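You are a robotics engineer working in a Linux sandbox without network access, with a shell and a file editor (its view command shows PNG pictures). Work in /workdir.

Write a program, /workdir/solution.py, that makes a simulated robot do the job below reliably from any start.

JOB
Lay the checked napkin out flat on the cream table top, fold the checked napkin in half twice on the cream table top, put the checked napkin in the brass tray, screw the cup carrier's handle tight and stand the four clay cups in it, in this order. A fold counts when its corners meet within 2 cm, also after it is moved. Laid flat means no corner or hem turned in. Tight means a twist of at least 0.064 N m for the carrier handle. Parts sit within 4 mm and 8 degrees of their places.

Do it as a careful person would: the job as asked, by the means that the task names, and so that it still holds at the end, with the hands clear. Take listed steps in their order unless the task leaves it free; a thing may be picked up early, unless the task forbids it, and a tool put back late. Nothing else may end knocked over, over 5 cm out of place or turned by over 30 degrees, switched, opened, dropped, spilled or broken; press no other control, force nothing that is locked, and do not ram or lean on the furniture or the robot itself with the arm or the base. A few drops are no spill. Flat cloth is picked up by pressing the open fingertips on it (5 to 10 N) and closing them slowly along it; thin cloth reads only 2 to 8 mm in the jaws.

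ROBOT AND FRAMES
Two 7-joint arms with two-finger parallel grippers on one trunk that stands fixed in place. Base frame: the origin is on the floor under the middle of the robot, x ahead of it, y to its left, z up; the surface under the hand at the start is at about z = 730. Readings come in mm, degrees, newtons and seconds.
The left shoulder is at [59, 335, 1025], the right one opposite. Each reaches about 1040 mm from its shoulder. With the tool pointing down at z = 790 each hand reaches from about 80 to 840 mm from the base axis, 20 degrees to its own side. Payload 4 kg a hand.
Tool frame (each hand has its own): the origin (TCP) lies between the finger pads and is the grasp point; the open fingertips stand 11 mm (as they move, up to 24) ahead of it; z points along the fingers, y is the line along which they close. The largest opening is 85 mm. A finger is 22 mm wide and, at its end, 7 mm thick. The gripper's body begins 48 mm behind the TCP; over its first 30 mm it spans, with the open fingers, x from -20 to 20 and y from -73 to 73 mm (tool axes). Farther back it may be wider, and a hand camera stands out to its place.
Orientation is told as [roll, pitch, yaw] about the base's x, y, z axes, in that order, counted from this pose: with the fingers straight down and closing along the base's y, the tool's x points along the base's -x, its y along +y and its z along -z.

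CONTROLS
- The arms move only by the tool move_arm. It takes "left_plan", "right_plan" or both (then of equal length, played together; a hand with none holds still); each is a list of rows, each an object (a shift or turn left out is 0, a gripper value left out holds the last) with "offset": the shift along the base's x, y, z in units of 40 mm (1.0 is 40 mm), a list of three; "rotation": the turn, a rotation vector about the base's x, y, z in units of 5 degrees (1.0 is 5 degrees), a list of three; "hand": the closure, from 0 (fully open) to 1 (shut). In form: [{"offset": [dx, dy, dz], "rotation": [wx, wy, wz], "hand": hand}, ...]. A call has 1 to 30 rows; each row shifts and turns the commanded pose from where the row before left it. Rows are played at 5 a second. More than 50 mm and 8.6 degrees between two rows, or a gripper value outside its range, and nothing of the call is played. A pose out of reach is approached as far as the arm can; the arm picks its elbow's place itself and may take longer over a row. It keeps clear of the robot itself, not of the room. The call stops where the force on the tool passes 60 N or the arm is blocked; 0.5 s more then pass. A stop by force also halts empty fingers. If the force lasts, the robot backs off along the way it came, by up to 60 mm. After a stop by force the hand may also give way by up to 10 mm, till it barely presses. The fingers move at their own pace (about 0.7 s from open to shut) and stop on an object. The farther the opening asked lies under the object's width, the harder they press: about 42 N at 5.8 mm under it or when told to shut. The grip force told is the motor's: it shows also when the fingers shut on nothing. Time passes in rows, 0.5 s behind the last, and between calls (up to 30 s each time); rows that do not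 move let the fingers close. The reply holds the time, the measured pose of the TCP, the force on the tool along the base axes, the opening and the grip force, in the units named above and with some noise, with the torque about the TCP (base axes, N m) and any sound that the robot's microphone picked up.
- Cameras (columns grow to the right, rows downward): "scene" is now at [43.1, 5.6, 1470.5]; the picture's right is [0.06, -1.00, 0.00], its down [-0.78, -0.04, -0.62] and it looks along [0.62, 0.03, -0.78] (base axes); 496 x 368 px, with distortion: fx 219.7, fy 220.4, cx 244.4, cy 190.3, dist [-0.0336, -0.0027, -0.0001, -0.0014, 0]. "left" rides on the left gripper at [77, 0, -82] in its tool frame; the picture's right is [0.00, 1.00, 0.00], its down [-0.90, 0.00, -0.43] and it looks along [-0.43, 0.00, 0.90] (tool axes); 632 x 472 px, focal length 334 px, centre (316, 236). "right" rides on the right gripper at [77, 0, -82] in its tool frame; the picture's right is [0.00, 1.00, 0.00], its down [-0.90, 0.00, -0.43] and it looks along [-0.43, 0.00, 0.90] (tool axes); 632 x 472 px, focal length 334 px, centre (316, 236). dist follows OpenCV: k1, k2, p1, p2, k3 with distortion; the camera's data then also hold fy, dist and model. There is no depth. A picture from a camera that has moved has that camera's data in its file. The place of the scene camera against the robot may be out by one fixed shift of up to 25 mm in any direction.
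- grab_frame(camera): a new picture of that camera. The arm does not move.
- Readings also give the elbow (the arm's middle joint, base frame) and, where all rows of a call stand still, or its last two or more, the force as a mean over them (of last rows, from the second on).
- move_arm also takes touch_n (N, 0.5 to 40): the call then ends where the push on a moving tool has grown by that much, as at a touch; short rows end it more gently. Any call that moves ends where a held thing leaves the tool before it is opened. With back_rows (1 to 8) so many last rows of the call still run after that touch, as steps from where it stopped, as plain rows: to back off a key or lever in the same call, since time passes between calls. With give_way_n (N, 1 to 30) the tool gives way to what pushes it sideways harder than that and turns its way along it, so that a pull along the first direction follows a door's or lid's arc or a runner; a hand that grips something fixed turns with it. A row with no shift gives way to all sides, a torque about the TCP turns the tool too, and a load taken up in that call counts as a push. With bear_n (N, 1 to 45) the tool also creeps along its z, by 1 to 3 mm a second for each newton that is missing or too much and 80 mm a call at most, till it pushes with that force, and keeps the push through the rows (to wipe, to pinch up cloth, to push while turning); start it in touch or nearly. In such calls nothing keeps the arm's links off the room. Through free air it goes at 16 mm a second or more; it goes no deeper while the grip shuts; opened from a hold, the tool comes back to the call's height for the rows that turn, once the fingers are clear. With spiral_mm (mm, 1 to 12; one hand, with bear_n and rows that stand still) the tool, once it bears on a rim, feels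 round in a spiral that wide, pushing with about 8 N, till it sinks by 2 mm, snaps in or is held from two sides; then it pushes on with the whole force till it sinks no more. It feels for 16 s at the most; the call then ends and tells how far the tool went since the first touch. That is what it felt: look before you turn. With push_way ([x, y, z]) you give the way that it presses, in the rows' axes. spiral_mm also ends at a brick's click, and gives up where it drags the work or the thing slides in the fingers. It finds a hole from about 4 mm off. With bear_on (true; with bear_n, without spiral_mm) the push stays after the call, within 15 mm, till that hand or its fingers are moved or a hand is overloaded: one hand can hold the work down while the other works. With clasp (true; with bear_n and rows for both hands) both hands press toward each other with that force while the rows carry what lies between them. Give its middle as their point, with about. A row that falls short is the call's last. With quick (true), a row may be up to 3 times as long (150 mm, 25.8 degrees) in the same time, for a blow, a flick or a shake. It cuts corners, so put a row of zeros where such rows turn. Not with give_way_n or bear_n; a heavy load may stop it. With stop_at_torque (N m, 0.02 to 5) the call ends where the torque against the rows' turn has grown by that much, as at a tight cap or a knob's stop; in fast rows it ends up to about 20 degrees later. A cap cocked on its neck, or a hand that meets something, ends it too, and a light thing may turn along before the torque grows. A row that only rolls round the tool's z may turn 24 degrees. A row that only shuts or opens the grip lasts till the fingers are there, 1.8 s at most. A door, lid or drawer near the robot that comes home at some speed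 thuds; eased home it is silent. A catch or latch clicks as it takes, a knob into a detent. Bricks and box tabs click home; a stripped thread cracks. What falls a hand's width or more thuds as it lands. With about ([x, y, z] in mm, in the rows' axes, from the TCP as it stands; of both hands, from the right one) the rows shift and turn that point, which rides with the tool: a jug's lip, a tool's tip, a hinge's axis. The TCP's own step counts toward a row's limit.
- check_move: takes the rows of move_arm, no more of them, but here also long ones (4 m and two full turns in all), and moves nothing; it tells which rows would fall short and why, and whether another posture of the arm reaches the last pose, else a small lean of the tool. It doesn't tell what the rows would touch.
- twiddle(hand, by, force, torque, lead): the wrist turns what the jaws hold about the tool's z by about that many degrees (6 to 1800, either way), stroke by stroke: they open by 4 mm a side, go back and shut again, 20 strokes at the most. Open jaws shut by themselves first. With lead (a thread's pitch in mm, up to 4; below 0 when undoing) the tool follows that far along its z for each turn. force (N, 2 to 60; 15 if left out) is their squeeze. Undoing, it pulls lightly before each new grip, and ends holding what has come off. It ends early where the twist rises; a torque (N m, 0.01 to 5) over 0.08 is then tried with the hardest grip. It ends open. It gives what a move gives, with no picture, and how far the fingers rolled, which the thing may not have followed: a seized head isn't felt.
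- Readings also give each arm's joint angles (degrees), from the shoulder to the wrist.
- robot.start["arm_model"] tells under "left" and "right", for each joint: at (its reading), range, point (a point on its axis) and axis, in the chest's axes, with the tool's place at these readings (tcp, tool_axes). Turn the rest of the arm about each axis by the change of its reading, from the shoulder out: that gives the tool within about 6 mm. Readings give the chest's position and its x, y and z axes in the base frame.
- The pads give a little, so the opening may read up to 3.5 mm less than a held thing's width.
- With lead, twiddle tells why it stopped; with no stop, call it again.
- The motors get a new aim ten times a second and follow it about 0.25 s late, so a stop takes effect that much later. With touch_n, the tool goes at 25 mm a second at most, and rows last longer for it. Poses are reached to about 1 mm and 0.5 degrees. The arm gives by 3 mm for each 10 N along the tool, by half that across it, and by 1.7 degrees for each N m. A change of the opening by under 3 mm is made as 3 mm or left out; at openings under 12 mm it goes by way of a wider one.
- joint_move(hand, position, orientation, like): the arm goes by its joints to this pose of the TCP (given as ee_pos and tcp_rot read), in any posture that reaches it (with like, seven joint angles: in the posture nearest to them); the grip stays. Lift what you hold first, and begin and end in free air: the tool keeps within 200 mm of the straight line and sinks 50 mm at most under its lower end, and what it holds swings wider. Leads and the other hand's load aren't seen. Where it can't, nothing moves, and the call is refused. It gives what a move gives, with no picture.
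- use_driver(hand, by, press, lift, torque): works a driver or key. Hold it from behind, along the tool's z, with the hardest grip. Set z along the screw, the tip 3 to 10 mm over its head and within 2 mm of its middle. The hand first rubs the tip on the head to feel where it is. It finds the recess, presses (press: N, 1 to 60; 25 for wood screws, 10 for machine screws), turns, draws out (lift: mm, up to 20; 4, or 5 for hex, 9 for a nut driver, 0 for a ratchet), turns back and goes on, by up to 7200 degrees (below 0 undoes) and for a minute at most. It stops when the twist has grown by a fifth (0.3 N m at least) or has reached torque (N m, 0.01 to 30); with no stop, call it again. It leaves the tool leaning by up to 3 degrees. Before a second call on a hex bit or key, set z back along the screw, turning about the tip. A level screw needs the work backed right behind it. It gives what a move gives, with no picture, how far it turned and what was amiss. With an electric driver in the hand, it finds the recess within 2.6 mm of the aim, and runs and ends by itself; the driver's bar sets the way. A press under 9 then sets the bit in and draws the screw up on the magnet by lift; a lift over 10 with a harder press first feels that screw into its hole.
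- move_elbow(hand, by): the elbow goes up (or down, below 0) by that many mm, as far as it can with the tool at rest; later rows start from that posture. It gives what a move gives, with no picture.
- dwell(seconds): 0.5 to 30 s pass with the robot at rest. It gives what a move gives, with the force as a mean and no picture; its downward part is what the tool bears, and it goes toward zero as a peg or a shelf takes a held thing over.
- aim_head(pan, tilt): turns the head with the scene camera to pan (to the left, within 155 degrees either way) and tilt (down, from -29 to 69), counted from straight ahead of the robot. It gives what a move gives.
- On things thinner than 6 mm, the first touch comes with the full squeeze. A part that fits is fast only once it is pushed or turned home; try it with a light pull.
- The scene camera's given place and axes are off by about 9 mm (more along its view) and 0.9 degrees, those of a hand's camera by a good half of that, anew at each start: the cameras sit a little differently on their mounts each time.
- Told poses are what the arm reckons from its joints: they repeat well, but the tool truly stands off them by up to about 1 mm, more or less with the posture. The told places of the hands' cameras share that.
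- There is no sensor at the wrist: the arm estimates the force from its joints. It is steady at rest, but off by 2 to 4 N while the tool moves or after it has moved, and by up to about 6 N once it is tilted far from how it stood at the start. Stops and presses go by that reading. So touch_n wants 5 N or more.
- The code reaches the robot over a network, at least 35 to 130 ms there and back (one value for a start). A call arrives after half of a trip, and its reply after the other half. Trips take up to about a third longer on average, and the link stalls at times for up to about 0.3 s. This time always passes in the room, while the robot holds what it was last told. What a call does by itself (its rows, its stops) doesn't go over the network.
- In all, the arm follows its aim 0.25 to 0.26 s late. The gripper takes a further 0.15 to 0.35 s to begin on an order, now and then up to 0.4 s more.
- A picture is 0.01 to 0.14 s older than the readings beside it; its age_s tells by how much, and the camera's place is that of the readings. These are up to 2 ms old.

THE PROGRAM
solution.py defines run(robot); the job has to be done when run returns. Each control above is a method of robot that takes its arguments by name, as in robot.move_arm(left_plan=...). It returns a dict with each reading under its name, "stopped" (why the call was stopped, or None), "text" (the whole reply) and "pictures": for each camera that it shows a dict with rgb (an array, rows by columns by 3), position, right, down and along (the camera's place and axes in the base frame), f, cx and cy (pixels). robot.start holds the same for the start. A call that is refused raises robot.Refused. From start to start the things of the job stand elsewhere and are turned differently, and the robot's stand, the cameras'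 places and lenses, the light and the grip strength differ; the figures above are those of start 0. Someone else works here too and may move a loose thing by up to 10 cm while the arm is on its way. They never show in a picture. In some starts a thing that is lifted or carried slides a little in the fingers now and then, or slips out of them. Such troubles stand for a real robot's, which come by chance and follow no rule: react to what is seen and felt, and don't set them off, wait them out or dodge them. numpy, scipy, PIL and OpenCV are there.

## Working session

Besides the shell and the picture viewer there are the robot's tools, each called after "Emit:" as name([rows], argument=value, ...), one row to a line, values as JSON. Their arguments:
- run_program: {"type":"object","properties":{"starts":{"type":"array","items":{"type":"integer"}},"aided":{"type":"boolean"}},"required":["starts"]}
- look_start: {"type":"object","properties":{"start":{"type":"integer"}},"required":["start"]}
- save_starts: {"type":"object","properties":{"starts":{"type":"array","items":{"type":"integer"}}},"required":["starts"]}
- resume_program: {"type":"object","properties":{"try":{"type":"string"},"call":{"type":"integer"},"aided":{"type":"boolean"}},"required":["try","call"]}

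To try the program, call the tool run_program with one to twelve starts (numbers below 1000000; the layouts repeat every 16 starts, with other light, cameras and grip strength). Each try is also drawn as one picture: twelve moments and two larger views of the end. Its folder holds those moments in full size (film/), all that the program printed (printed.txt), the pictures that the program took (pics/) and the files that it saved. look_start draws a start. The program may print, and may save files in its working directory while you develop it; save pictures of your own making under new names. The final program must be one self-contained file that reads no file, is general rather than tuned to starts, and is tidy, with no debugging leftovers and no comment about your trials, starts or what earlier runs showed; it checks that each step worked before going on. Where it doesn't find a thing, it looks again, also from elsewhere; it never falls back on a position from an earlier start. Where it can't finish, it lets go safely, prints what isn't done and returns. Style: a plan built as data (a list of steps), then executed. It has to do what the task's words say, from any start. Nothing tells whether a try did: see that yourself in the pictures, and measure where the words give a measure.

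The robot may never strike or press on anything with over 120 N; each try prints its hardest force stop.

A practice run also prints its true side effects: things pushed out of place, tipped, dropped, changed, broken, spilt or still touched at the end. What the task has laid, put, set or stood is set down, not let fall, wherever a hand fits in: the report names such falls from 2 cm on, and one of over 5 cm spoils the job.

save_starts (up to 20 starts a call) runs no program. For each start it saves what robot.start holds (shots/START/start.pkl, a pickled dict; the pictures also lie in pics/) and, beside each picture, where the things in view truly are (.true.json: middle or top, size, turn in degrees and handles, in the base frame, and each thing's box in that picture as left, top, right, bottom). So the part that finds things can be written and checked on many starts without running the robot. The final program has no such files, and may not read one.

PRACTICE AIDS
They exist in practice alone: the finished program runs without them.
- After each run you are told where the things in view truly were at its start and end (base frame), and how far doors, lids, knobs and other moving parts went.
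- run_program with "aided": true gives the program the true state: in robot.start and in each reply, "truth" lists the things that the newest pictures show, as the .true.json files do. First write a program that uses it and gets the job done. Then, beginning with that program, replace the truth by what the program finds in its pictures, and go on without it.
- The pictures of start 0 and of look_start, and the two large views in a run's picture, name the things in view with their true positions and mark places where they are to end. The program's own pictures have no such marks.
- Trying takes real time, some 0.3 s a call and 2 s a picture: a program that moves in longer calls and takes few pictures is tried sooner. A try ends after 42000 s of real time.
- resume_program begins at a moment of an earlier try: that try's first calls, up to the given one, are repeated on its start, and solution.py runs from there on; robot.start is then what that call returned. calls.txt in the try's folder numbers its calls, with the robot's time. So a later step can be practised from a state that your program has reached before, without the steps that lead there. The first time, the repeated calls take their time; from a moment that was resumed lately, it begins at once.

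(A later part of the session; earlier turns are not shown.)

```bash
cd /workdir; cat src/motion.py; cat src/cell.py; cat src/job.py
```

```text
from contextlib import suppress
from dataclasses import dataclass, replace
from itertools import combinations, product

import numpy as np
from scipy.spatial.transform import Rotation

# --- Robot geometry (mm, degrees) ---
LEFT, RIGHT = "left", "right"
SHOULDER = {LEFT: np.array([60.0, 335.0, 1025.0]), RIGHT: np.array([60.0, -335.0, 1025.0])}
UPPER_ARM, FOREARM, WRIST_TO_TIP = 421.0, 314.4, 333.0
TCP_TO_TIP = 23.5                       # with the jaws nearly shut
CAMERA = np.array([77.0, 0.0, -105.5])  # from the fingertips, tool axes
TOOL_DOWN = np.diag([-1.0, 1.0, -1.0])
UP = np.array([0.0, 0.0, 1.0])
OPEN, SHUT = 85.0, 0.0
ROWS_PER_S, ROWS_PER_CALL = 5.0, 30


class Trouble(Exception):
    """A step did not work out."""


def unit(v):
    v = np.asarray(v, float)
    return v / max(np.linalg.norm(v), 1e-9)


def heading(degrees):
    """Level unit vector with that azimuth."""
    return np.array([np.cos(np.radians(degrees)), np.sin(np.radians(degrees)), 0.0])


def azimuth(v):
    return float(np.degrees(np.arctan2(v[1], v[0])))


def wrap(degrees, period=360.0):
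    return (degrees + period / 2) % period - period / 2


def at_height(p, z):
    return np.array([p[0], p[1], z], float)


def apart(p, q):
    """Level distance of two points."""
    return float(np.hypot(p[0] - q[0], p[1] - q[1]))


def closure(width):
    return float(np.interp(width, [0, 9.5, 16.8, 33.8, 42.3, 85.1], [1, 0.9, 0.8, 0.6, 0.5, 0]))


@dataclass(frozen=True)
class Pose:
    """A hand's place: the point between the shut fingertips, the yaw, and the lean
    (a level vector in degrees, toward where the fingers point). The jaws close across
    the yaw's heading; the hand camera sits on the side opposite to that heading."""
    tip: np.ndarray
    yaw: float
    lean: np.ndarray = (0.0, 0.0, 0.0)
    width: float = None

    def axes(self):
        tilt = Rotation.from_rotvec([self.lean[1], -self.lean[0], 0], degrees=True)
        return (tilt * Rotation.from_euler("z", self.yaw, degrees=True)).as_matrix() @ TOOL_DOWN

    def tcp(self):
        return np.asarray(self.tip, float) - TCP_TO_TIP * self.axes()[:, 2]

    def but(self, **changes):
        return replace(self, **changes)

    def shifted(self, by):
        return replace(self, tip=np.asarray(self.tip, float) + by)


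def hand_blocks(width):
    """The hand as blocks, from the fingers up, each given by its eight corners from the fingertips (tool axes)."""
    half, end = width / 2, np.interp(width, [35, 60, OPEN], [0, -4, -12])
    finger = [((-11, 11), (half, half + 11), (end - 38, end)),
              ((-14, 14), (half, half + 24), (end - 62, end - 30)),
              ((-19, 19), (half / 2, 63 + width / 8), (-115, end - 60))]
    spans = [(x, sign * np.array(y), z) for x, y, z in finger for sign in (1, -1)]
    body = [((-x, x), (-y, y), (-380, -101)) for x, y in ((39, 17), (30, 30), (17, 41))]
    spans += [((-20, 20), (-30, 30), (-115, -71)), *body, ((-44, 44), (-44, 44), (-380, -170)),
              ((-58, -33), (-17, 17), (-145, -101)), ((62, 100), (-14, 14), (-135, -97))]
    return np.array([list(product(*span)) for span in spans], float)


def hand_corners(pose, width):
    return hand_blocks(width) @ pose.axes().T + pose.tip


def hand_distance(pose, width, points):
    """How near the hand comes to the points."""
    blocks = hand_blocks(width)
    local = ((points - pose.tip) @ pose.axes())[:, None]
    return float(np.linalg.norm(np.clip(local, blocks.min(1), blocks.max(1)) - local, axis=2).min())


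def hands_apart(poses):
    """How near two hands, with their jaws half open, come to each other."""
    corners = hand_corners(poses[RIGHT], OPEN / 2)
    return hand_distance(poses[LEFT], OPEN / 2, np.linspace(corners[:, ::2], corners[:, 1::2], 8).reshape(-1, 3))


def arm_azimuth(side, pose):
    """Azimuth of the wrist from its shoulder."""
    return azimuth(pose.tip - WRIST_TO_TIP * pose.axes()[:, 2] - SHOULDER[side])


def posture(side, pose):
    """Rough joint angles for the pose with the elbow straight up; None if out of reach or if the wrist would flip."""
    along = pose.axes()[:, 2]
    arm = pose.tip - WRIST_TO_TIP * along - SHOULDER[side]
    span = np.linalg.norm(arm)
    if not 250 < span < 714:
        return None
    bend = np.degrees(np.arccos((span ** 2 - UPPER_ARM ** 2 - FOREARM ** 2) / (2 * UPPER_ARM * FOREARM)))
    lift = np.degrees(np.arccos(arm[2] / span) - np.arcsin(FOREARM * np.sin(np.radians(bend)) / span))
    slope = np.radians(lift + bend)
    forearm = np.sin(slope) * heading(azimuth(arm)) + np.cos(slope) * UP
    cock = np.degrees(np.arccos(forearm @ along))
    if cock > 108 or np.arctan2(along @ heading(azimuth(arm)), along[2]) % (2 * np.pi) < slope + 0.2:
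        return None
    mirror = -1 if side == LEFT else 1
    roll = wrap(pose.yaw - azimuth(arm) - 180)
    return [float(q) for q in (mirror * azimuth(arm), lift, 0, bend, 0, cock, mirror * roll)]


def reachable(side, pose, toward=None):
    """The pose, leaning outward (or along `toward`) as much as the reach asks for."""
    outward = heading(azimuth(pose.tip - SHOULDER[side]))
    way = outward if toward is None else toward * np.sign(toward @ outward)
    for extra in np.arange(0, 46, 1.5):
        leaning = pose.but(lean=np.asarray(pose.lean) + extra * way)
        if posture(side, leaning):
            return leaning
    raise Trouble(f"{np.round(pose.tip).tolist()} is out of the {side} hand's reach")


@dataclass
class Leg:
    """One straight stretch for one hand or both."""
    goals: dict
    speed: float = 240.0
    rows: int = 1


class Rig:
    """Moves the arms and keeps the newest readings."""

    def __init__(self, robot):
        self.robot = robot
        self.reading = robot.start

    def call(self, control, **arguments):
        try:
            reply = getattr(self.robot, control)(**arguments)
        except self.robot.Refused as refusal:
            raise Trouble(f"{control} was refused: {refusal}") from refusal
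        if "left_ee_pos" in reply:
            self.reading = reply
        return reply

    def width(self, side):
        return self.reading[f"{side}_width"]

    def pose(self, side):
        """The measured pose, its yaw counted through the last joint's range."""
        turn = Rotation.from_euler("xyz", self.reading[f"{side}_tcp_rot"], degrees=True)
        along = turn.apply(-UP)
        lean = unit(at_height(along, 0)) * np.degrees(np.arccos(np.clip(-along[2], -1, 1)))
        upright = Rotation.from_rotvec([-lean[1], lean[0], 0], degrees=True) * turn
        pose = Pose(np.array(self.reading[f"{side}_ee_pos"]) + TCP_TO_TIP * along,
                    azimuth(upright.apply([1, 0, 0])), lean)
        roll = self.reading[f"{side}_joint angles"][6] * (-1 if side == LEFT else 1)
        wound = arm_azimuth(side, pose) + 180 + roll
        return pose.but(yaw=wound + wrap(pose.yaw - wound))

    def rows(self, legs):
        """The rows of move_arm that lead through these legs."""
        now = {side: self.pose(side) for leg in legs for side in leg.goals}
        plans = {side: [] for side in now}
        widths = {side: self.width(side) for side in now}
        for leg in legs:
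            goals, count = dict(now), leg.rows
            for side, goal in leg.goals.items():
                middle = arm_azimuth(side, goal) + 180
                goal = goals[side] = goal.but(yaw=middle + wrap(goal.yaw - middle))
                tilt = np.linalg.norm(np.subtract(goal.lean, now[side].lean))
                way = np.linalg.norm(goal.tip - now[side].tip) + TCP_TO_TIP * np.radians(tilt)
                roll = abs(goal.yaw - now[side].yaw)
                slant = np.radians(max(np.linalg.norm(goal.lean), np.linalg.norm(now[side].lean)))
                turn = np.sqrt(roll ** 2 + tilt ** 2 + 2 * roll * tilt * np.sin(slant / 2))
                count = max(count, way * ROWS_PER_S / leg.speed, turn / 8.4)
            count = int(np.ceil(count))
            for side, start in now.items():
                goal, last = goals[side], start
                for share in np.arange(1, count + 1) / count:
                    here = Pose(start.tip + share * (goal.tip - start.tip),
                                start.yaw + share * (goal.yaw - start.yaw),
                                start.lean + share * np.subtract(goal.lean, start.lean))
                    turn = Rotation.from_matrix(here.axes() @ last.axes().T).as_rotvec(degrees=True)
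                    row = {"offset": ((here.tcp() - last.tcp()) / 40).tolist(),
                           "rotation": (turn / 5).tolist()}
                    if goal.width is not None:
                        row["hand"] = closure(widths[side] + share * (goal.width - widths[side]))
                    plans[side].append(row)
                    last = here
                if goal.width is not None:
                    widths[side] = goal.width
                now[side] = last
        return plans

    def move(self, *legs, **options):
        """Plays the legs; returns why the arms were stopped, or None."""
        plans = self.rows(legs)
        for first in range(0, len(next(iter(plans.values()))), ROWS_PER_CALL):
            part = {f"{side}_plan": rows[first:first + ROWS_PER_CALL] for side, rows in plans.items()}
            stopped = self.call("move_arm", **part, **options)["stopped"]
            if stopped:
                return stopped
        return None

    def reach(self, *legs):
        """Plays the legs, which have to go through to their end."""
        stopped = self.move(*legs)
        if stopped:
            raise Trouble(f"the arm was stopped: {stopped}")
        for side, goal in legs[-1].goals.items():
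            if np.linalg.norm(self.pose(side).tip - goal.tip) > 12:
                raise Trouble(f"the {side} hand fell short of {np.round(goal.tip).tolist()}")

    def swing(self, side, pose):
        """Takes a free hand to the pose by its joints, ending with the elbow up."""
        turn = Rotation.from_matrix(pose.axes() @ TOOL_DOWN).as_euler("xyz", degrees=True)
        return self.call("joint_move", hand=side, position=pose.tcp().tolist(),
                         orientation=turn.tolist(), like=posture(side, pose))["stopped"]


def looking(side, target, height, yaw=180.0):
    """The pose with the camera that high over the target and the fingers out of the way."""
    for tilt in range(13, 45, 3):
        pose = Pose(np.zeros(3), yaw, -tilt * heading(yaw), OPEN)
        sight = pose.axes() @ [-np.sin(np.radians(13)), 0, np.cos(np.radians(13))]
        pose = pose.but(tip=np.asarray(target) - height * sight - pose.axes() @ CAMERA)
        if posture(side, pose):
            return pose
    return reachable(side, pose)
from find import *

# --- The table and what stands on it ---
CLEAR_Z = 915.0                             # fingertips this high pass over everything
WALL_ROOM = 150.0                           # this far from the wall at the table's left edge, a hand turns freely
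BACK_ZONE = np.array([95.0, -10.0])         # a leaflet leans back behind this point (from the table's middle)
BACK_SLOPE = 54.0
GLANCES = np.array([[0, 0, 0], [-60, 50, 30], [40, -70, 50], [-40, -110, 20], [30, 120, 40]], float)


def column(foot, radius, height):
    """Points on an upright cylinder."""
    return (foot + radius * circle(24) + np.linspace(0, height, 9)[:, None, None] * UP).reshape(-1, 3)


def rim(middle, yaw, side, height):
    """Points on the upper edges and the lower corners of a square thing."""
    corners = rectangle(at_height(middle, TABLE_Z + height), yaw, side, side)
    return np.vstack([np.linspace(corners, np.roll(corners, 1, axis=0), 25).reshape(-1, 3), corners - height * UP])


class Cell:
    """What is known of the table, and the ways to find out more and to move over it."""

    def __init__(self, rig):
        self.rig = rig
        self.mounts, self.tints = {}, {}
        self.table = self.tray = self.tray_home = self.carrier = self.handle = self.napkin = None
        self.cups = []
        self.folds, self.folded_away = 0, False
        self.last_look = None

    def at(self, x, y, height=0.0):
        """A point counted from the table's middle."""
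        return self.table + [x, y, height]

    def wall(self):
        return self.table[1] + TABLE_HALF[1]

    def look(self, side):
        picture = self.rig.call("grab_frame", camera=side)["pictures"][side]
        self.last_look = Look(picture, self.mounts[side], self.rig.pose(side), self.rig.width(side), self.tints.get(side))
        self.tints[side] = self.last_look.table_tint
        return self.last_look

    def search(self, what, finder, side, target, height, others=None):
        """Looks down on the target, then from elsewhere, till the finder finds its thing."""
        for glance in GLANCES:
            spot = at_height(target + glance, target[2])
            spot[1] = min(spot[1], self.wall() - 105) if side == LEFT else spot[1]
            self.travel({side: looking(side, spot, height + glance[2]), **(others or {})})
            found = finder(self.look(side))
            if found is not None:
                return found
        raise Trouble(f"{what} cannot be found")

    def resting(self, side):
        """Where a hand waits, out of the other's way and view."""
        return reachable(side, Pose(self.at(-170, 260 if side == LEFT else -300, 290), 180, width=OPEN))

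    def travel(self, goals, over=CLEAR_Z):
        """Takes the hands to their goals, crossing the table no lower than `over` and away from the wall."""
        def raised(poses, limit=np.inf):
            tips = {side: np.clip(pose.tip, [-np.inf, -np.inf, over], [np.inf, limit, np.inf]) for side, pose in poses.items()}
            return Leg({side: pose if (tips[side] == pose.tip).all() else reachable(side, pose.but(tip=tips[side]))
                        for side, pose in poses.items()}, rows=0)

        now = {side: self.rig.pose(side) for side in goals}
        turning = LEFT in goals and abs(wrap(goals[LEFT].yaw - now[LEFT].yaw)) > 15
        limit = self.wall() - WALL_ROOM if turning else np.inf
        self.rig.reach(raised(now), raised(now, limit), raised(goals, limit), raised(goals), Leg(goals))

    def things(self, but=None):
        """The points of each thing that stands about, but for the one at `but`."""
        upright = [(cup, CUP_RADIUS, CUP_HEIGHT) for cup in self.cups] + [(self.handle, HANDLE_RADIUS, HANDLE_HEIGHT)]
        return [rim(*self.carrier, 2 * CARRIER_HALF, CARRIER_TOP), rim(*self.tray, TRAY_SIDE, TRAY_RIM)] + [
            column(*thing) for thing in upright if thing[0] is not None and (but is None or apart(thing[0], but) > 20)]

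    def clearance(self, pose, width, but=None):
        """How near the hand comes to the wall, the leaflet, the things and, behind its fingers, the table."""
        blocks = hand_corners(pose, width) - self.table
        x, y, z = blocks.reshape(-1, 3).T
        slope = np.radians(BACK_SLOPE)
        leaflet = np.maximum(BACK_ZONE[1] - y, z * np.cos(slope) - (x - BACK_ZONE[0]) * np.sin(slope))
        return min(hand_distance(pose, width, np.vstack(self.things(but))), leaflet.min(),
                   TABLE_HALF[1] - y.max(), blocks[2:, :, 2].min())

    def note_standing(self, look):
        """Takes over what the look shows of the carrier, its handle and the cups; True if all are known."""
        self.carrier = find_carrier(look, self.table) or self.carrier
        handle = find_handle(look, self.table)
        self.handle = self.handle if handle is None else handle
        self.note_cups(find_cups(look, self.table))
        return True if self.carrier and self.handle is not None and len(self.cups) == 4 else None

    def note_cups(self, cups):
        self.cups = (cups + [old for old in self.cups if all(apart(old, cup) > 45 for cup in cups)])[:4]


def calibrate(cell):
    """Finds how the hand cameras sit on their mounts."""
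    rig = cell.rig
    for side in (LEFT, RIGHT):
        mount = find_mount(rig.robot.start["pictures"][side], rig.pose(side))
        cell.mounts[side] = np.zeros(6) if mount is None else mount


def survey(cell):
    """Finds the table and the things that stand on it."""
    right, left = np.array([470.0, -280.0, TABLE_Z]), np.array([560.0, 300.0, TABLE_Z])
    for side, target in ((LEFT, left), (RIGHT, right)):
        if cell.rig.swing(side, looking(side, target, 470)):
            raise Trouble(f"the {side} arm was stopped on its way to look")
    cell.table = cell.search("the table", find_table, RIGHT, right, 470)
    cell.search("the carrier with its handle and cups", cell.note_standing, LEFT, cell.at(-60, 270), 500,
                {RIGHT: looking(RIGHT, cell.at(-70, -250), 470)})


def slide_tray(cell, near, goal):
    """Takes the tray, which is near that point, by its near rim and slides it to the goal (middle and yaw)."""
    def grip(place, height, width=None):
        middle, yaw = place
        return {RIGHT: reachable(RIGHT, Pose(at_height(middle - (TRAY_SIDE / 2 - 1.5) * heading(yaw), TABLE_Z + height),
                                             yaw + 90, width=width), heading(yaw))}

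    rig = cell.rig
    cell.tray = cell.search("the tray", lambda look: find_tray(look, cell.table), RIGHT, near, 470)
    before, (place, yaw) = cell.last_look, goal(cell.tray)
    if apart(cell.tray[0], place) < 12 and abs(cell.tray[1] - yaw) < 4:
        return
    cell.travel(grip(cell.tray, 70, 36))
    if has_moved("brass", before, cell.look(RIGHT), grip(cell.tray, TRAY_RIM)[RIGHT].tip):
        raise Trouble("the tray has been moved")
    rig.reach(Leg(grip(cell.tray, 10), speed=150), Leg(grip(cell.tray, 10, SHUT)))
    if not 1 < rig.width(RIGHT) < 8:
        raise Trouble("the tray's rim is not in the jaws")
    rig.reach(Leg(grip((place, yaw), 10), speed=160), Leg(grip((place, yaw), 10)), Leg(grip((place, yaw), 10, 30)),
              Leg(grip((place, yaw), 70)))
    cell.tray = (place, yaw)


def park_tray(cell):
    """Makes room for the napkin."""
    def back_corner(tray):
        cell.tray_home = cell.tray_home or tray
        return cell.at(184, -345), 0.0

    slide_tray(cell, cell.at(-70, -250), back_corner)


def return_tray(cell):
    slide_tray(cell, cell.tray[0], lambda tray: cell.tray_home)
from carrier import *
from cloth import *

# --- The job ---


def let_go(cell):
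    """Sets down what is still held, opens the hands and lifts them off the table."""
    rig = cell.rig
    if cell.table is None:
        return
    for side in (LEFT, RIGHT):
        with suppress(Trouble):
            if has_cloth(rig, side) and not cell.folded_away:
                put_down(cell, side)
            pose = rig.pose(side)
            if rig.reading[f"{side}_grasp_force"] > 3 and rig.width(side) > MOST_CLOTH:
                rig.move(Leg({side: pose.but(tip=at_height(pose.tip, TABLE_Z))}, speed=25), touch_n=5)
    with suppress(Trouble):
        free = {side: rig.pose(side).but(width=min(max(rig.width(side) + 12, 28), OPEN)) for side in (LEFT, RIGHT)}
        rig.move(Leg(free), Leg(free, rows=3), Leg({side: reachable(side, pose.but(
            tip=at_height(pose.tip, max(pose.tip[2], CLEAR_Z + 50)))) for side, pose in free.items()}))
    for side in (LEFT, RIGHT):
        if abs(rig.reading[f"{side}_joint angles"][2]) > 50 or rig.reading[f"{side}_joint angles"][5] < 0:
            with suppress(Trouble):
                rig.swing(side, cell.resting(side))


def clear_hands(cell):
    cell.travel({side: cell.resting(side) for side in (LEFT, RIGHT)})


@dataclass(frozen=True)
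class Step:
    """The action raises Trouble unless it finds its aim reached. After that, `resume` tells
    with which action to go on; without one, the same action is tried again."""
    aim: str
    action: callable
    tries: int = 4
    resume: callable = None


PLAN = [
    Step("find how the hand cameras sit", calibrate),
    Step("find the table and the things on it", survey),
    Step("make room for the napkin", park_tray),
    Step("lay the napkin out flat", lay_flat, 3),
    Step("fold the napkin in half", fold_first, 4, napkin_needs),
    Step("fold the napkin in half again", fold_second, 4, napkin_needs),
    Step("draw the tray up", fetch_tray),
    Step("put the napkin in the tray", put_in_tray, 4, napkin_needs),
    Step("slide the tray back to its place", return_tray),
    Step("make room round the carrier", draw_carrier),
    Step("stand the handle on the carrier's stud", set_handle, 6),
    Step("screw the handle tight", tighten, 4, lambda cell: set_handle),
    Step("stand the four cups in the carrier", stand_cups, 10),
    Step("take the hands clear", clear_hands),
]


def execute(cell, plan):
    actions = [step.action for step in plan]
    failures, index, resume = [0] * len(plan), 0, None
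    while index < len(plan):
        try:
            index, resume = actions.index(resume(cell)) if resume else index, None
            plan[index].action(cell)
            index += 1
        except (Trouble, ValueError, cv2.error) as trouble:
            print(f"Could not {plan[index].aim}: {trouble}.")
            let_go(cell)
            failures[index] += 1
            resume = plan[index].resume
            if failures[index] == plan[index].tries:
                print("Not done: " + "; ".join(step.aim for step in plan[index:-1]) + ".")
                return
    print("The job is done.")


def run(robot):
    execute(Cell(Rig(robot)), PLAN)
```

```bash
cd /workdir; cat src/carrier.py; cat src/sight.py
```

```text
from scipy.optimize import linear_sum_assignment

from cell import *

# --- The carrier, its handle and the cups ---
STUD_TOP, THREAD_START, THREAD_PITCH = 46.0, 37.0, 1.0
STROKE_YAW, STROKE, MOST_STROKES = 225.0, 130.0, 20
SEATING_TWIST, TIGHT_TWIST = 0.06, 0.15     # N m
NEAREST_CARRIER, SLANT, IMPOSSIBLE = 366.0, 41.0, -100.0


@dataclass(frozen=True)
class Grip:
    """How the left hand takes a kind of thing: the grip's height over the thing's foot, how far
    the fingertips go beyond that, the opening, the width when held, and the leans that will do."""
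    height: float
    depth: float
    opening: float
    width: float
    leans: tuple

    def pose(self, foot, yaw, lean):
        pose = Pose(foot + self.height * UP, yaw, lean * heading(yaw), self.opening)
        return pose.shifted(self.depth * pose.axes()[:, 2])

    def holds(self, rig):
        return abs(rig.width(LEFT) - self.width) < 4.5


BY_STUD = Grip(CARRIER_TOP + 5, 0.0, 30.0, 6.0, (0, 6, -6))
BY_KNOB = Grip(KNOB_MIDDLE, 12.0, 50.0, 2 * HANDLE_RADIUS, (0, -6, -12, 12))
BY_RIM = Grip(CUP_HEIGHT - 2, TCP_TO_TIP, 72.0, 2 * CUP_RADIUS - 2, (0, 6, 12, 18, 24, -6, -12, -18))


def ease(cell, pose, but):
    """How easily the left arm takes the pose. Its elbow swings out toward the wall as the wrist rolls clockwise."""
    joints = posture(LEFT, pose)
    if not joints or abs(joints[6]) > 160:
        return IMPOSSIBLE
    swivel, lift = np.radians(joints[:2])
    elbow = SHOULDER[LEFT][1] - UPPER_ARM * np.sin(lift) * np.sin(swivel) + 0.6 * joints[6]
    room = min(cell.clearance(pose, pose.width, but), cell.wall() - 78 - elbow)
    return min(room, 14) - abs(joints[6]) / 40 - np.linalg.norm(pose.lean) / 8 if room > 2 else IMPOSSIBLE


def best_yaw(cell, grip, foot, lean, but):
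    """The ease of the best pose to hold a thing at that foot with that lean, and the pose."""
    poses = [grip.pose(foot, yaw, lean) for yaw in range(0, 360, 10)]
    return max(((ease(cell, pose, but), pose) for pose in poses), key=lambda option: option[0])


def plan_transfer(cell, grip, sources, targets):
    """Shares the targets out among the sources; returns the easiest pair with its two poses."""
    but = sources[0] if len(sources) == 1 else None
    picks = [[best_yaw(cell, grip, foot, lean, foot) for lean in grip.leans] for foot in sources]
    places = [[best_yaw(cell, grip, foot, lean, but) for lean in grip.leans] for foot in targets]
    worths = np.array([[[a[0] + b[0] for a, b in zip(pick, place)] for place in places] for pick in picks])
    i, j = max(zip(*linear_sum_assignment(worths.max(2), maximize=True)), key=lambda pair: worths[pair].max())
    pick, place = (poses[worths[i, j].argmax()][1] for poses in (picks[i], places[j]))
    if worths[i, j].max() < IMPOSSIBLE / 2:
        raise Trouble(f"there is no room for the hand at {np.round(sources[i][:2]).tolist()}")
    return sources[i], targets[j], pick, place.but(width=None)


def above(pose, mm):
    return {LEFT: reachable(LEFT, pose.shifted(mm * UP))}


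def take(cell, grip, foot, pose, finder):
    """Grips the thing at that foot, after a last look by the finder. Returns the pose that holds it."""
    rig = cell.rig
    cell.travel(above(pose, 70))
    found = finder(cell.look(LEFT))
    if found is None or apart(found, foot) > 9:
        raise Trouble("it does not stand where it was seen")
    pose = pose.shifted(at_height(found - foot, 0))
    rig.reach(Leg(above(pose, 45)), Leg({LEFT: pose}, speed=100), Leg({LEFT: pose.but(width=SHUT)}))
    if not grip.holds(rig):
        let_off(cell, grip)
        raise Trouble("it is not in the jaws")
    return pose.but(width=None)


def let_off(cell, grip, rise=70):
    pose = cell.rig.pose(LEFT).but(width=grip.opening - 2)
    cell.rig.move(Leg({LEFT: pose}), Leg({LEFT: pose}, rows=2), Leg(above(pose, rise), speed=160))


def lower(cell, pose):
    """Lowers the held thing till it bears on something; returns how far above the pose that was."""
    if not cell.rig.move(Leg({LEFT: pose.shifted(-12 * UP)}, speed=25), touch_n=5):
        return -np.inf
    return cell.rig.pose(LEFT).tip[2] - pose.tip[2]


def put_back(cell, grip, pick):
    """Stands the thing, if it is still held, where it was taken."""
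    if grip.holds(cell.rig):
        cell.travel(above(pick, 25), over=pick.tip[2] + 170)
        lower(cell, pick)
        let_off(cell, grip)


def plan_righting(cell, shape, height, middle, yaw):
    """The grip for a lying thing, that far from its foot, and the poses to pick it,
    to lay it on a free spot, to take it there at a slant and to hold it upright."""
    radius = np.interp(height, *shape.T)
    swing = 90 - np.degrees(np.arctan((shape[-1, 1] - shape[0, 1]) / shape[-1, 0]))
    grip = Grip(radius, min(radius - 8.5, 12), 2 * radius + 20, 2 * radius + 1, (0, 12, -12, 24, -24))
    point = middle + (height - shape[-1, 0] / 2) * heading(yaw)
    worth, way, lean = max((ease(cell, grip.pose(point, yaw + 90 + 90 * way, lean), None), way, lean)
                           for way in (1, -1) for lean in grip.leans)
    options = [[grip.pose(spot, turn, lean), grip.pose(spot, turn, way * SLANT),
                grip.pose(spot + (height - radius) * UP, turn, way * (SLANT - swing))]
               for spot in (cell.at(x, y) for x in (-160, -100) for y in (-40, 30)) for turn in range(0, 360, 15)]
    worths = [sum(ease(cell, pose, None) for pose in poses) for poses in options]
    if min(worth, max(worths)) < IMPOSSIBLE / 2:
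        raise Trouble("there is no room for the hand at the thing that lies on its side")
    return grip, grip.pose(point, yaw + 90 + 90 * way, lean), *options[np.argmax(worths)]


def stand_up(cell, shape, height, near):
    """Stands the thing that lies near that point on its foot; returns where."""
    rig = cell.rig
    middle, yaw = cell.search("the fallen thing", lambda look: find_lying(look, cell.table, shape, cell.things()), LEFT, near, 320)
    grip, pick, laid, slanted, upright = plan_righting(cell, shape, height, middle, yaw)
    take(cell, grip, middle, pick, lambda look: middle)
    cell.travel(above(laid.but(width=None), 12))
    lower(cell, laid.but(width=None))
    rig.reach(Leg({LEFT: laid}), Leg({LEFT: laid}, rows=2), Leg({LEFT: slanted}), Leg({LEFT: slanted.but(width=SHUT)}))
    slanted, upright = slanted.but(width=None), upright.but(width=None)
    rig.reach(Leg(above(slanted, height + 10), speed=150), Leg(above(upright, 20)))
    if not grip.holds(rig) or abs(lower(cell, upright)) > 12:
        raise Trouble("the fallen thing does not stand on its foot")
    free = rig.pose(LEFT).but(width=grip.opening)
    rig.reach(Leg({LEFT: free}), Leg({LEFT: free}, rows=3), Leg({LEFT: free.shifted(-45 * free.axes()[:, 2])}, speed=120),
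              Leg({LEFT: Pose(at_height(free.tip, CLEAR_Z), free.yaw)}))
    return at_height(upright.tip - grip.depth * upright.axes()[:, 2], TABLE_Z)


def see_carrier(cell):
    """Finds the carrier; True if its handle stands on it."""
    cell.carrier = cell.search("the carrier", lambda look: find_carrier(look, cell.table), LEFT,
                               cell.carrier[0] + [30, -70, CARRIER_TOP], 340, {RIGHT: cell.resting(RIGHT)})
    foot = cell.carrier[0] + THREAD_START * UP
    mounted = shows_foot(cell.last_look, foot)
    cell.handle = foot if mounted else cell.handle
    return mounted


def draw_carrier(cell):
    """Slides the carrier a little where the wall or the arm's own shoulder would be too near for the hand."""
    mounted = see_carrier(cell)
    middle, yaw = cell.carrier
    shift = np.clip(middle, [NEAREST_CARRIER, -np.inf, 0], [np.inf, cell.wall() - WALL_ROOM + 4, np.inf]) - middle
    if np.linalg.norm(shift) < 8:
        return
    grip, foot = (BY_KNOB, cell.handle) if mounted else (BY_STUD, middle)
    _, _, pick, _ = plan_transfer(cell, grip, [foot], [foot + shift])
    pick = take(cell, grip, foot, pick, lambda look: (follow_carrier(look, cell.carrier) or [None])[0])
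    cell.rig.reach(Leg({LEFT: pick.shifted(shift)}, speed=60), Leg({LEFT: pick.shifted(shift)}))
    let_off(cell, grip)
    cell.carrier = (middle + shift, yaw)
    see_carrier(cell)
    if apart(cell.carrier[0], middle + shift) > 10:
        raise Trouble("the carrier has not come along")


def see_handle(cell):
    """Finds the loose handle, and stands it up if it has fallen."""
    def note(look):
        cell.handle = find_handle(look, cell.table)
        return [None] if cell.handle is not None else find_lying(look, cell.table, HANDLE_SHAPE, cell.things())

    near = cell.at(0, 220) if cell.handle is None else at_height(cell.handle, TABLE_Z)
    for _ in range(3):
        lying = cell.search("the handle", note, LEFT, near - [110, 0, 0], 420)[0]
        if lying is None:
            return
        near = stand_up(cell, HANDLE_SHAPE, KNOB_MIDDLE, lying)
    raise Trouble("the handle does not stay upright")


def set_handle(cell):
    """Stands the handle on the carrier's stud."""
    if see_carrier(cell):
        return
    see_handle(cell)
    foot, _, pick, place = plan_transfer(cell, BY_KNOB, [cell.handle], [cell.carrier[0] + THREAD_START * UP])
    pick = take(cell, BY_KNOB, foot, pick, lambda look: find_handle(look, cell.table))
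    try:
        cell.travel(above(place, 18), over=pick.tip[2] + CUP_HEIGHT + 20)
        carrier = follow_carrier(cell.look(LEFT), cell.carrier)
        if not carrier or not BY_KNOB.holds(cell.rig):
            raise Trouble("the handle is not over the stud")
        place, cell.carrier = place.shifted(carrier[0] - cell.carrier[0]), carrier
        cell.rig.reach(Leg(above(place, 15), rows=2))
        if lower(cell, place) > 5:
            cell.rig.call("move_arm", left_plan=[{}] * 5, bear_n=8, spiral_mm=6, push_way=[0, 0, -1])
        cell.look(LEFT)
        if abs(cell.rig.pose(LEFT).tip[2] - place.tip[2]) > 4:
            raise Trouble("the handle does not go onto the stud")
    except Trouble:
        put_back(cell, BY_KNOB, pick)
        raise
    cell.handle = at_height(cell.carrier[0] + cell.rig.pose(LEFT).tip - place.tip, TABLE_Z + THREAD_START)
    let_off(cell, BY_KNOB, 0)


def twist_borne(cell):
    """Turns the handle on a little, pressing the carrier onto the table; returns the twist that it then bears."""
    rig = cell.rig
    rig.call("move_arm", left_plan=[{"hand": 1.0}])
    loaded = rig.call("move_arm", left_plan=[{}] * 2 + [{"rotation": [0, 0, -0.3]}] * 4, bear_n=4)["left_wrist_torque"][2]
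    return loaded - rig.call("move_arm", left_plan=[{"hand": closure(BY_KNOB.width + 14)}])["left_wrist_torque"][2]


def tighten(cell):
    """Turns the handle in short strokes, which keep the elbow off the wall, till it bears a good twist."""
    rig = cell.rig
    start = BY_KNOB.pose(cell.handle, STROKE_YAW, 0).but(width=BY_KNOB.width + 14)
    if apart(rig.pose(LEFT).tip, start.tip) > 10:
        cell.travel(above(start, 50))
    for _ in range(MOST_STROKES):
        rig.reach(Leg({LEFT: start}))
        stopped = rig.call("twiddle", hand=LEFT, by=STROKE, lead=THREAD_PITCH, torque=SEATING_TWIST)["stopped"]
        if stopped and twist_borne(cell) > TIGHT_TWIST:
            return let_off(cell, BY_KNOB)
    raise Trouble("the handle does not come tight")


def holes(cell):
    middle, yaw = cell.carrier
    return [middle + HOLE_OUT * heading(yaw + angle) + CUP_SEAT * UP for angle in (45, 135, 225, 315)]


def see_cups(cell):
    """Finds all four cups upright, or else returns where one lies on its side."""
    def note(look):
        cell.carrier = follow_carrier(look, cell.carrier) or find_carrier(look, cell.table) or cell.carrier
        cell.handle = cell.carrier[0] + THREAD_START * UP
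        cell.note_cups([hole for hole in holes(cell) if hole_filled(look, hole)]
                       + [cup for cup in find_cups(look, cell.table) if apart(cup, cell.carrier[0]) > CARRIER_HALF + 20])
        return [None] if len(cell.cups) == 4 else find_lying(look, cell.table, CUP_SHAPE, cell.things())

    middle = at_height(np.mean(cell.cups + 2 * [cell.carrier[0]], axis=0), TABLE_Z)
    cell.cups = []
    return cell.search("one of the cups", note, LEFT, middle, 480)[0]


def loose_cups(cell):
    return [cup for cup in cell.cups if cup[2] < TABLE_Z + 1]


def stand_cup(cell):
    """Stands one of the loose cups in one of the empty holes."""
    empty = [hole for hole in holes(cell) if all(apart(cup, hole) > 20 for cup in cell.cups)]
    foot, hole, pick, place = plan_transfer(cell, BY_RIM, loose_cups(cell), empty)
    pick = take(cell, BY_RIM, foot, pick, lambda look: follow_cup(look, foot))
    try:
        cell.travel(above(place, 36), over=pick.tip[2] + THREAD_START + HANDLE_HEIGHT + 12)
        cell.carrier = follow_carrier(cell.look(LEFT), cell.carrier) or cell.carrier
        if not BY_RIM.holds(cell.rig):
            raise Trouble("the cup has slipped out of the hand")
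        planned, hole = hole, min(holes(cell), key=lambda other: apart(other, hole))
        place = place.shifted(hole - planned)
        cell.rig.reach(Leg(above(place, 33)))
        if not -8 < lower(cell, place) < 14:
            raise Trouble("the cup does not go into its hole")
    except Trouble:
        put_back(cell, BY_RIM, pick)
        raise
    let_off(cell, BY_RIM)
    cell.cups = [hole if cup is foot else cup for cup in cell.cups]


def stand_cups(cell):
    """Goes on till a look shows all four cups in the carrier."""
    for _ in range(5):
        lying = see_cups(cell)
        if lying is not None:
            cell.note_cups([stand_up(cell, CUP_SHAPE, 44, lying)])
        elif not loose_cups(cell):
            return
        while lying is None and loose_cups(cell):
            stand_cup(cell)
    raise Trouble("a cup does not stay in the carrier")
import cv2
import numpy as np
from scipy.ndimage import gaussian_filter1d, minimum_filter1d
from scipy.optimize import least_squares
from scipy.spatial.transform import Rotation

from motion import *

# --- Cameras ---


class View:
    """A picture with its camera; `mount` corrects the told place (shift and turn, camera axes)."""

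    def __init__(self, picture, mount=np.zeros(6)):
        self.picture = picture
        self.rgb = np.asarray(picture["rgb"], np.float32)
        told = np.array([picture["right"], picture["down"], picture["along"]], float).T
        told = Rotation.from_matrix(told).as_matrix()
        self.position = np.array(picture["position"], float) + told @ mount[:3]
        self.axes = told @ Rotation.from_rotvec(mount[3:], degrees=True).as_matrix()
        self.focal = np.array([picture["f"], picture.get("fy", picture["f"])])
        self.centre = np.array([picture["cx"], picture["cy"]]) - 0.5
        self.lens = picture.get("dist")

    def project(self, points):
        local = (np.asarray(points, float) - self.position) @ self.axes
        flat = local[..., :2] / np.maximum(local[..., 2:], 1e-3)
        if self.lens is not None:
            spread = np.minimum((flat ** 2).sum(-1, keepdims=True), 4)
            flat = flat * (1 + self.lens[0] * spread + self.lens[1] * spread ** 2)
        return flat * self.focal + self.centre


def sample(image, pixels, outside=np.nan):
    """The image's values at the pixels (..., 2)."""
    grid = np.asarray(pixels, np.float32).reshape(-1, pixels.shape[-2], 2)
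    values = cv2.remap(image, grid, None, cv2.INTER_LINEAR, borderValue=(outside,) * 4)
    return values.reshape(pixels.shape[:-1] + image.shape[2:])


def edge_steps(image, pixels, normals, reach):
    """How far along each normal the image rises most steeply, and how steeply."""
    steps = np.arange(-reach - 1, reach + 1.1, 0.5)
    profile = sample(image, pixels[:, None] + steps[:, None] * normals[:, None])
    rise = np.nan_to_num(profile[:, 4:] - profile[:, :-4])
    best = np.clip(rise.argmax(1), 1, rise.shape[1] - 2)
    before, peak, after = (rise[np.arange(len(best)), best + k] for k in (-1, 0, 1))
    fine = np.clip((after - before) / np.maximum(4 * peak - 2 * before - 2 * after, 1e-6), -1, 1)
    return steps[2:-2][best] + 0.5 * fine, peak


def fit_edges(image, outline, guess, spread, contrast, reaches=(6, 3, 2)):
    """Fits parameters so that the outline lies on the image's edges. outline(parameters) gives
    the pixels and their normals toward the higher side; spread is how far each parameter may
    stray. Returns the parameters and the share of the outline that lies on an edge."""
    fitted = np.array(guess, float)
    for reach in reaches:
        pixels, normals = outline(fitted)
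        steps, rises = edge_steps(image, pixels, normals, reach)
        weights = np.clip(rises / contrast, 0, 1) ** 2
        found = pixels + steps[:, None] * normals

        def misses(parameters):
            return ((outline(parameters)[0] - found) * normals).sum(1)

        fitted = least_squares(lambda p: np.r_[weights * misses(p), (p - guess) / spread * 0.3],
                               fitted, loss="cauchy", f_scale=reach / 4, x_scale=spread, max_nfev=12).x
    return fitted, float(np.mean((np.abs(misses(fitted)) < 1.2) & (weights > 0.5)))


def edge_pixels(view, points, along, higher):
    """Pixels of edge points, and their normals toward the side that `higher` points to."""
    pixels = view.project(points)
    tangents = view.project(points + along) - pixels
    normals = tangents[:, ::-1] * [1, -1] / np.linalg.norm(tangents, axis=1, keepdims=True)
    sides = np.sign(((view.project(points + higher) - pixels) * normals).sum(1, keepdims=True))
    return pixels, normals * sides


def open_finger_edges():
    """Points on the edges of the fully opened fingers (tool axes), with the edges' directions
    and the directions toward their brighter sides."""
    edges = [((10.9, 43.8, -22), (10.9, 43.8, 5), (0, 1, 0), 12),
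             ((10.9, 49.1, -22), (10.9, 49.1, 2), (0, -1, 0), 12),
             ((10.9, 44.8, -25.8), (10.9, 48.1, -25.8), (0, 0, 1), 6),
             ((-10.85, 42.5, -16), (-10.85, 42.5, 6), (-1, 0, 0), 12),
             ((6, 42.5, 11.45), (-6, 42.5, 11.45), (0, 0, 1), 8),
             ((8, 42.5, -25.7), (-8, 42.5, -25.7), (0, 0, 1), 8)]
    rows = [np.array([point, unit(np.subtract(end, start)), brighter]) * [1, finger, 1]
            for finger in (1, -1) for start, end, brighter, count in edges
            for point in np.linspace(start, end, count)]
    return np.array(rows).transpose(1, 0, 2)


def brightness(view):
    return np.log(cv2.GaussianBlur(view.rgb.mean(2), (0, 0), 0.8) + 8)


def find_mount(picture, pose):
    """How a hand camera truly sits, from where it sees its open fingers; None if unsure."""
    points, along, brighter = open_finger_edges() @ pose.axes().T
    points += pose.tcp()
    view = View(picture)
    image = brightness(view)
    normals = 3 * edge_pixels(view, points, along, brighter)[1]
    shifts = np.mgrid[-14:15, -14:15, -24:25:2].reshape(3, -1).T
    pixels = view.project(points - (shifts @ view.axes.T)[:, None])
    rises = np.nan_to_num(sample(image, pixels + normals) - sample(image, pixels - normals))
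    guess = np.r_[shifts[np.clip(rises, -0.25, 0.25).sum(1).argmax()], 0, 0, 0]
    mount, share = fit_edges(image, lambda m: edge_pixels(View(picture, m), points, along, brighter),
                             guess, np.array([3, 3, 6, 0.4, 0.4, 0.4]), 0.15, (5, 3, 2))
    return mount if share > 0.75 else None
```

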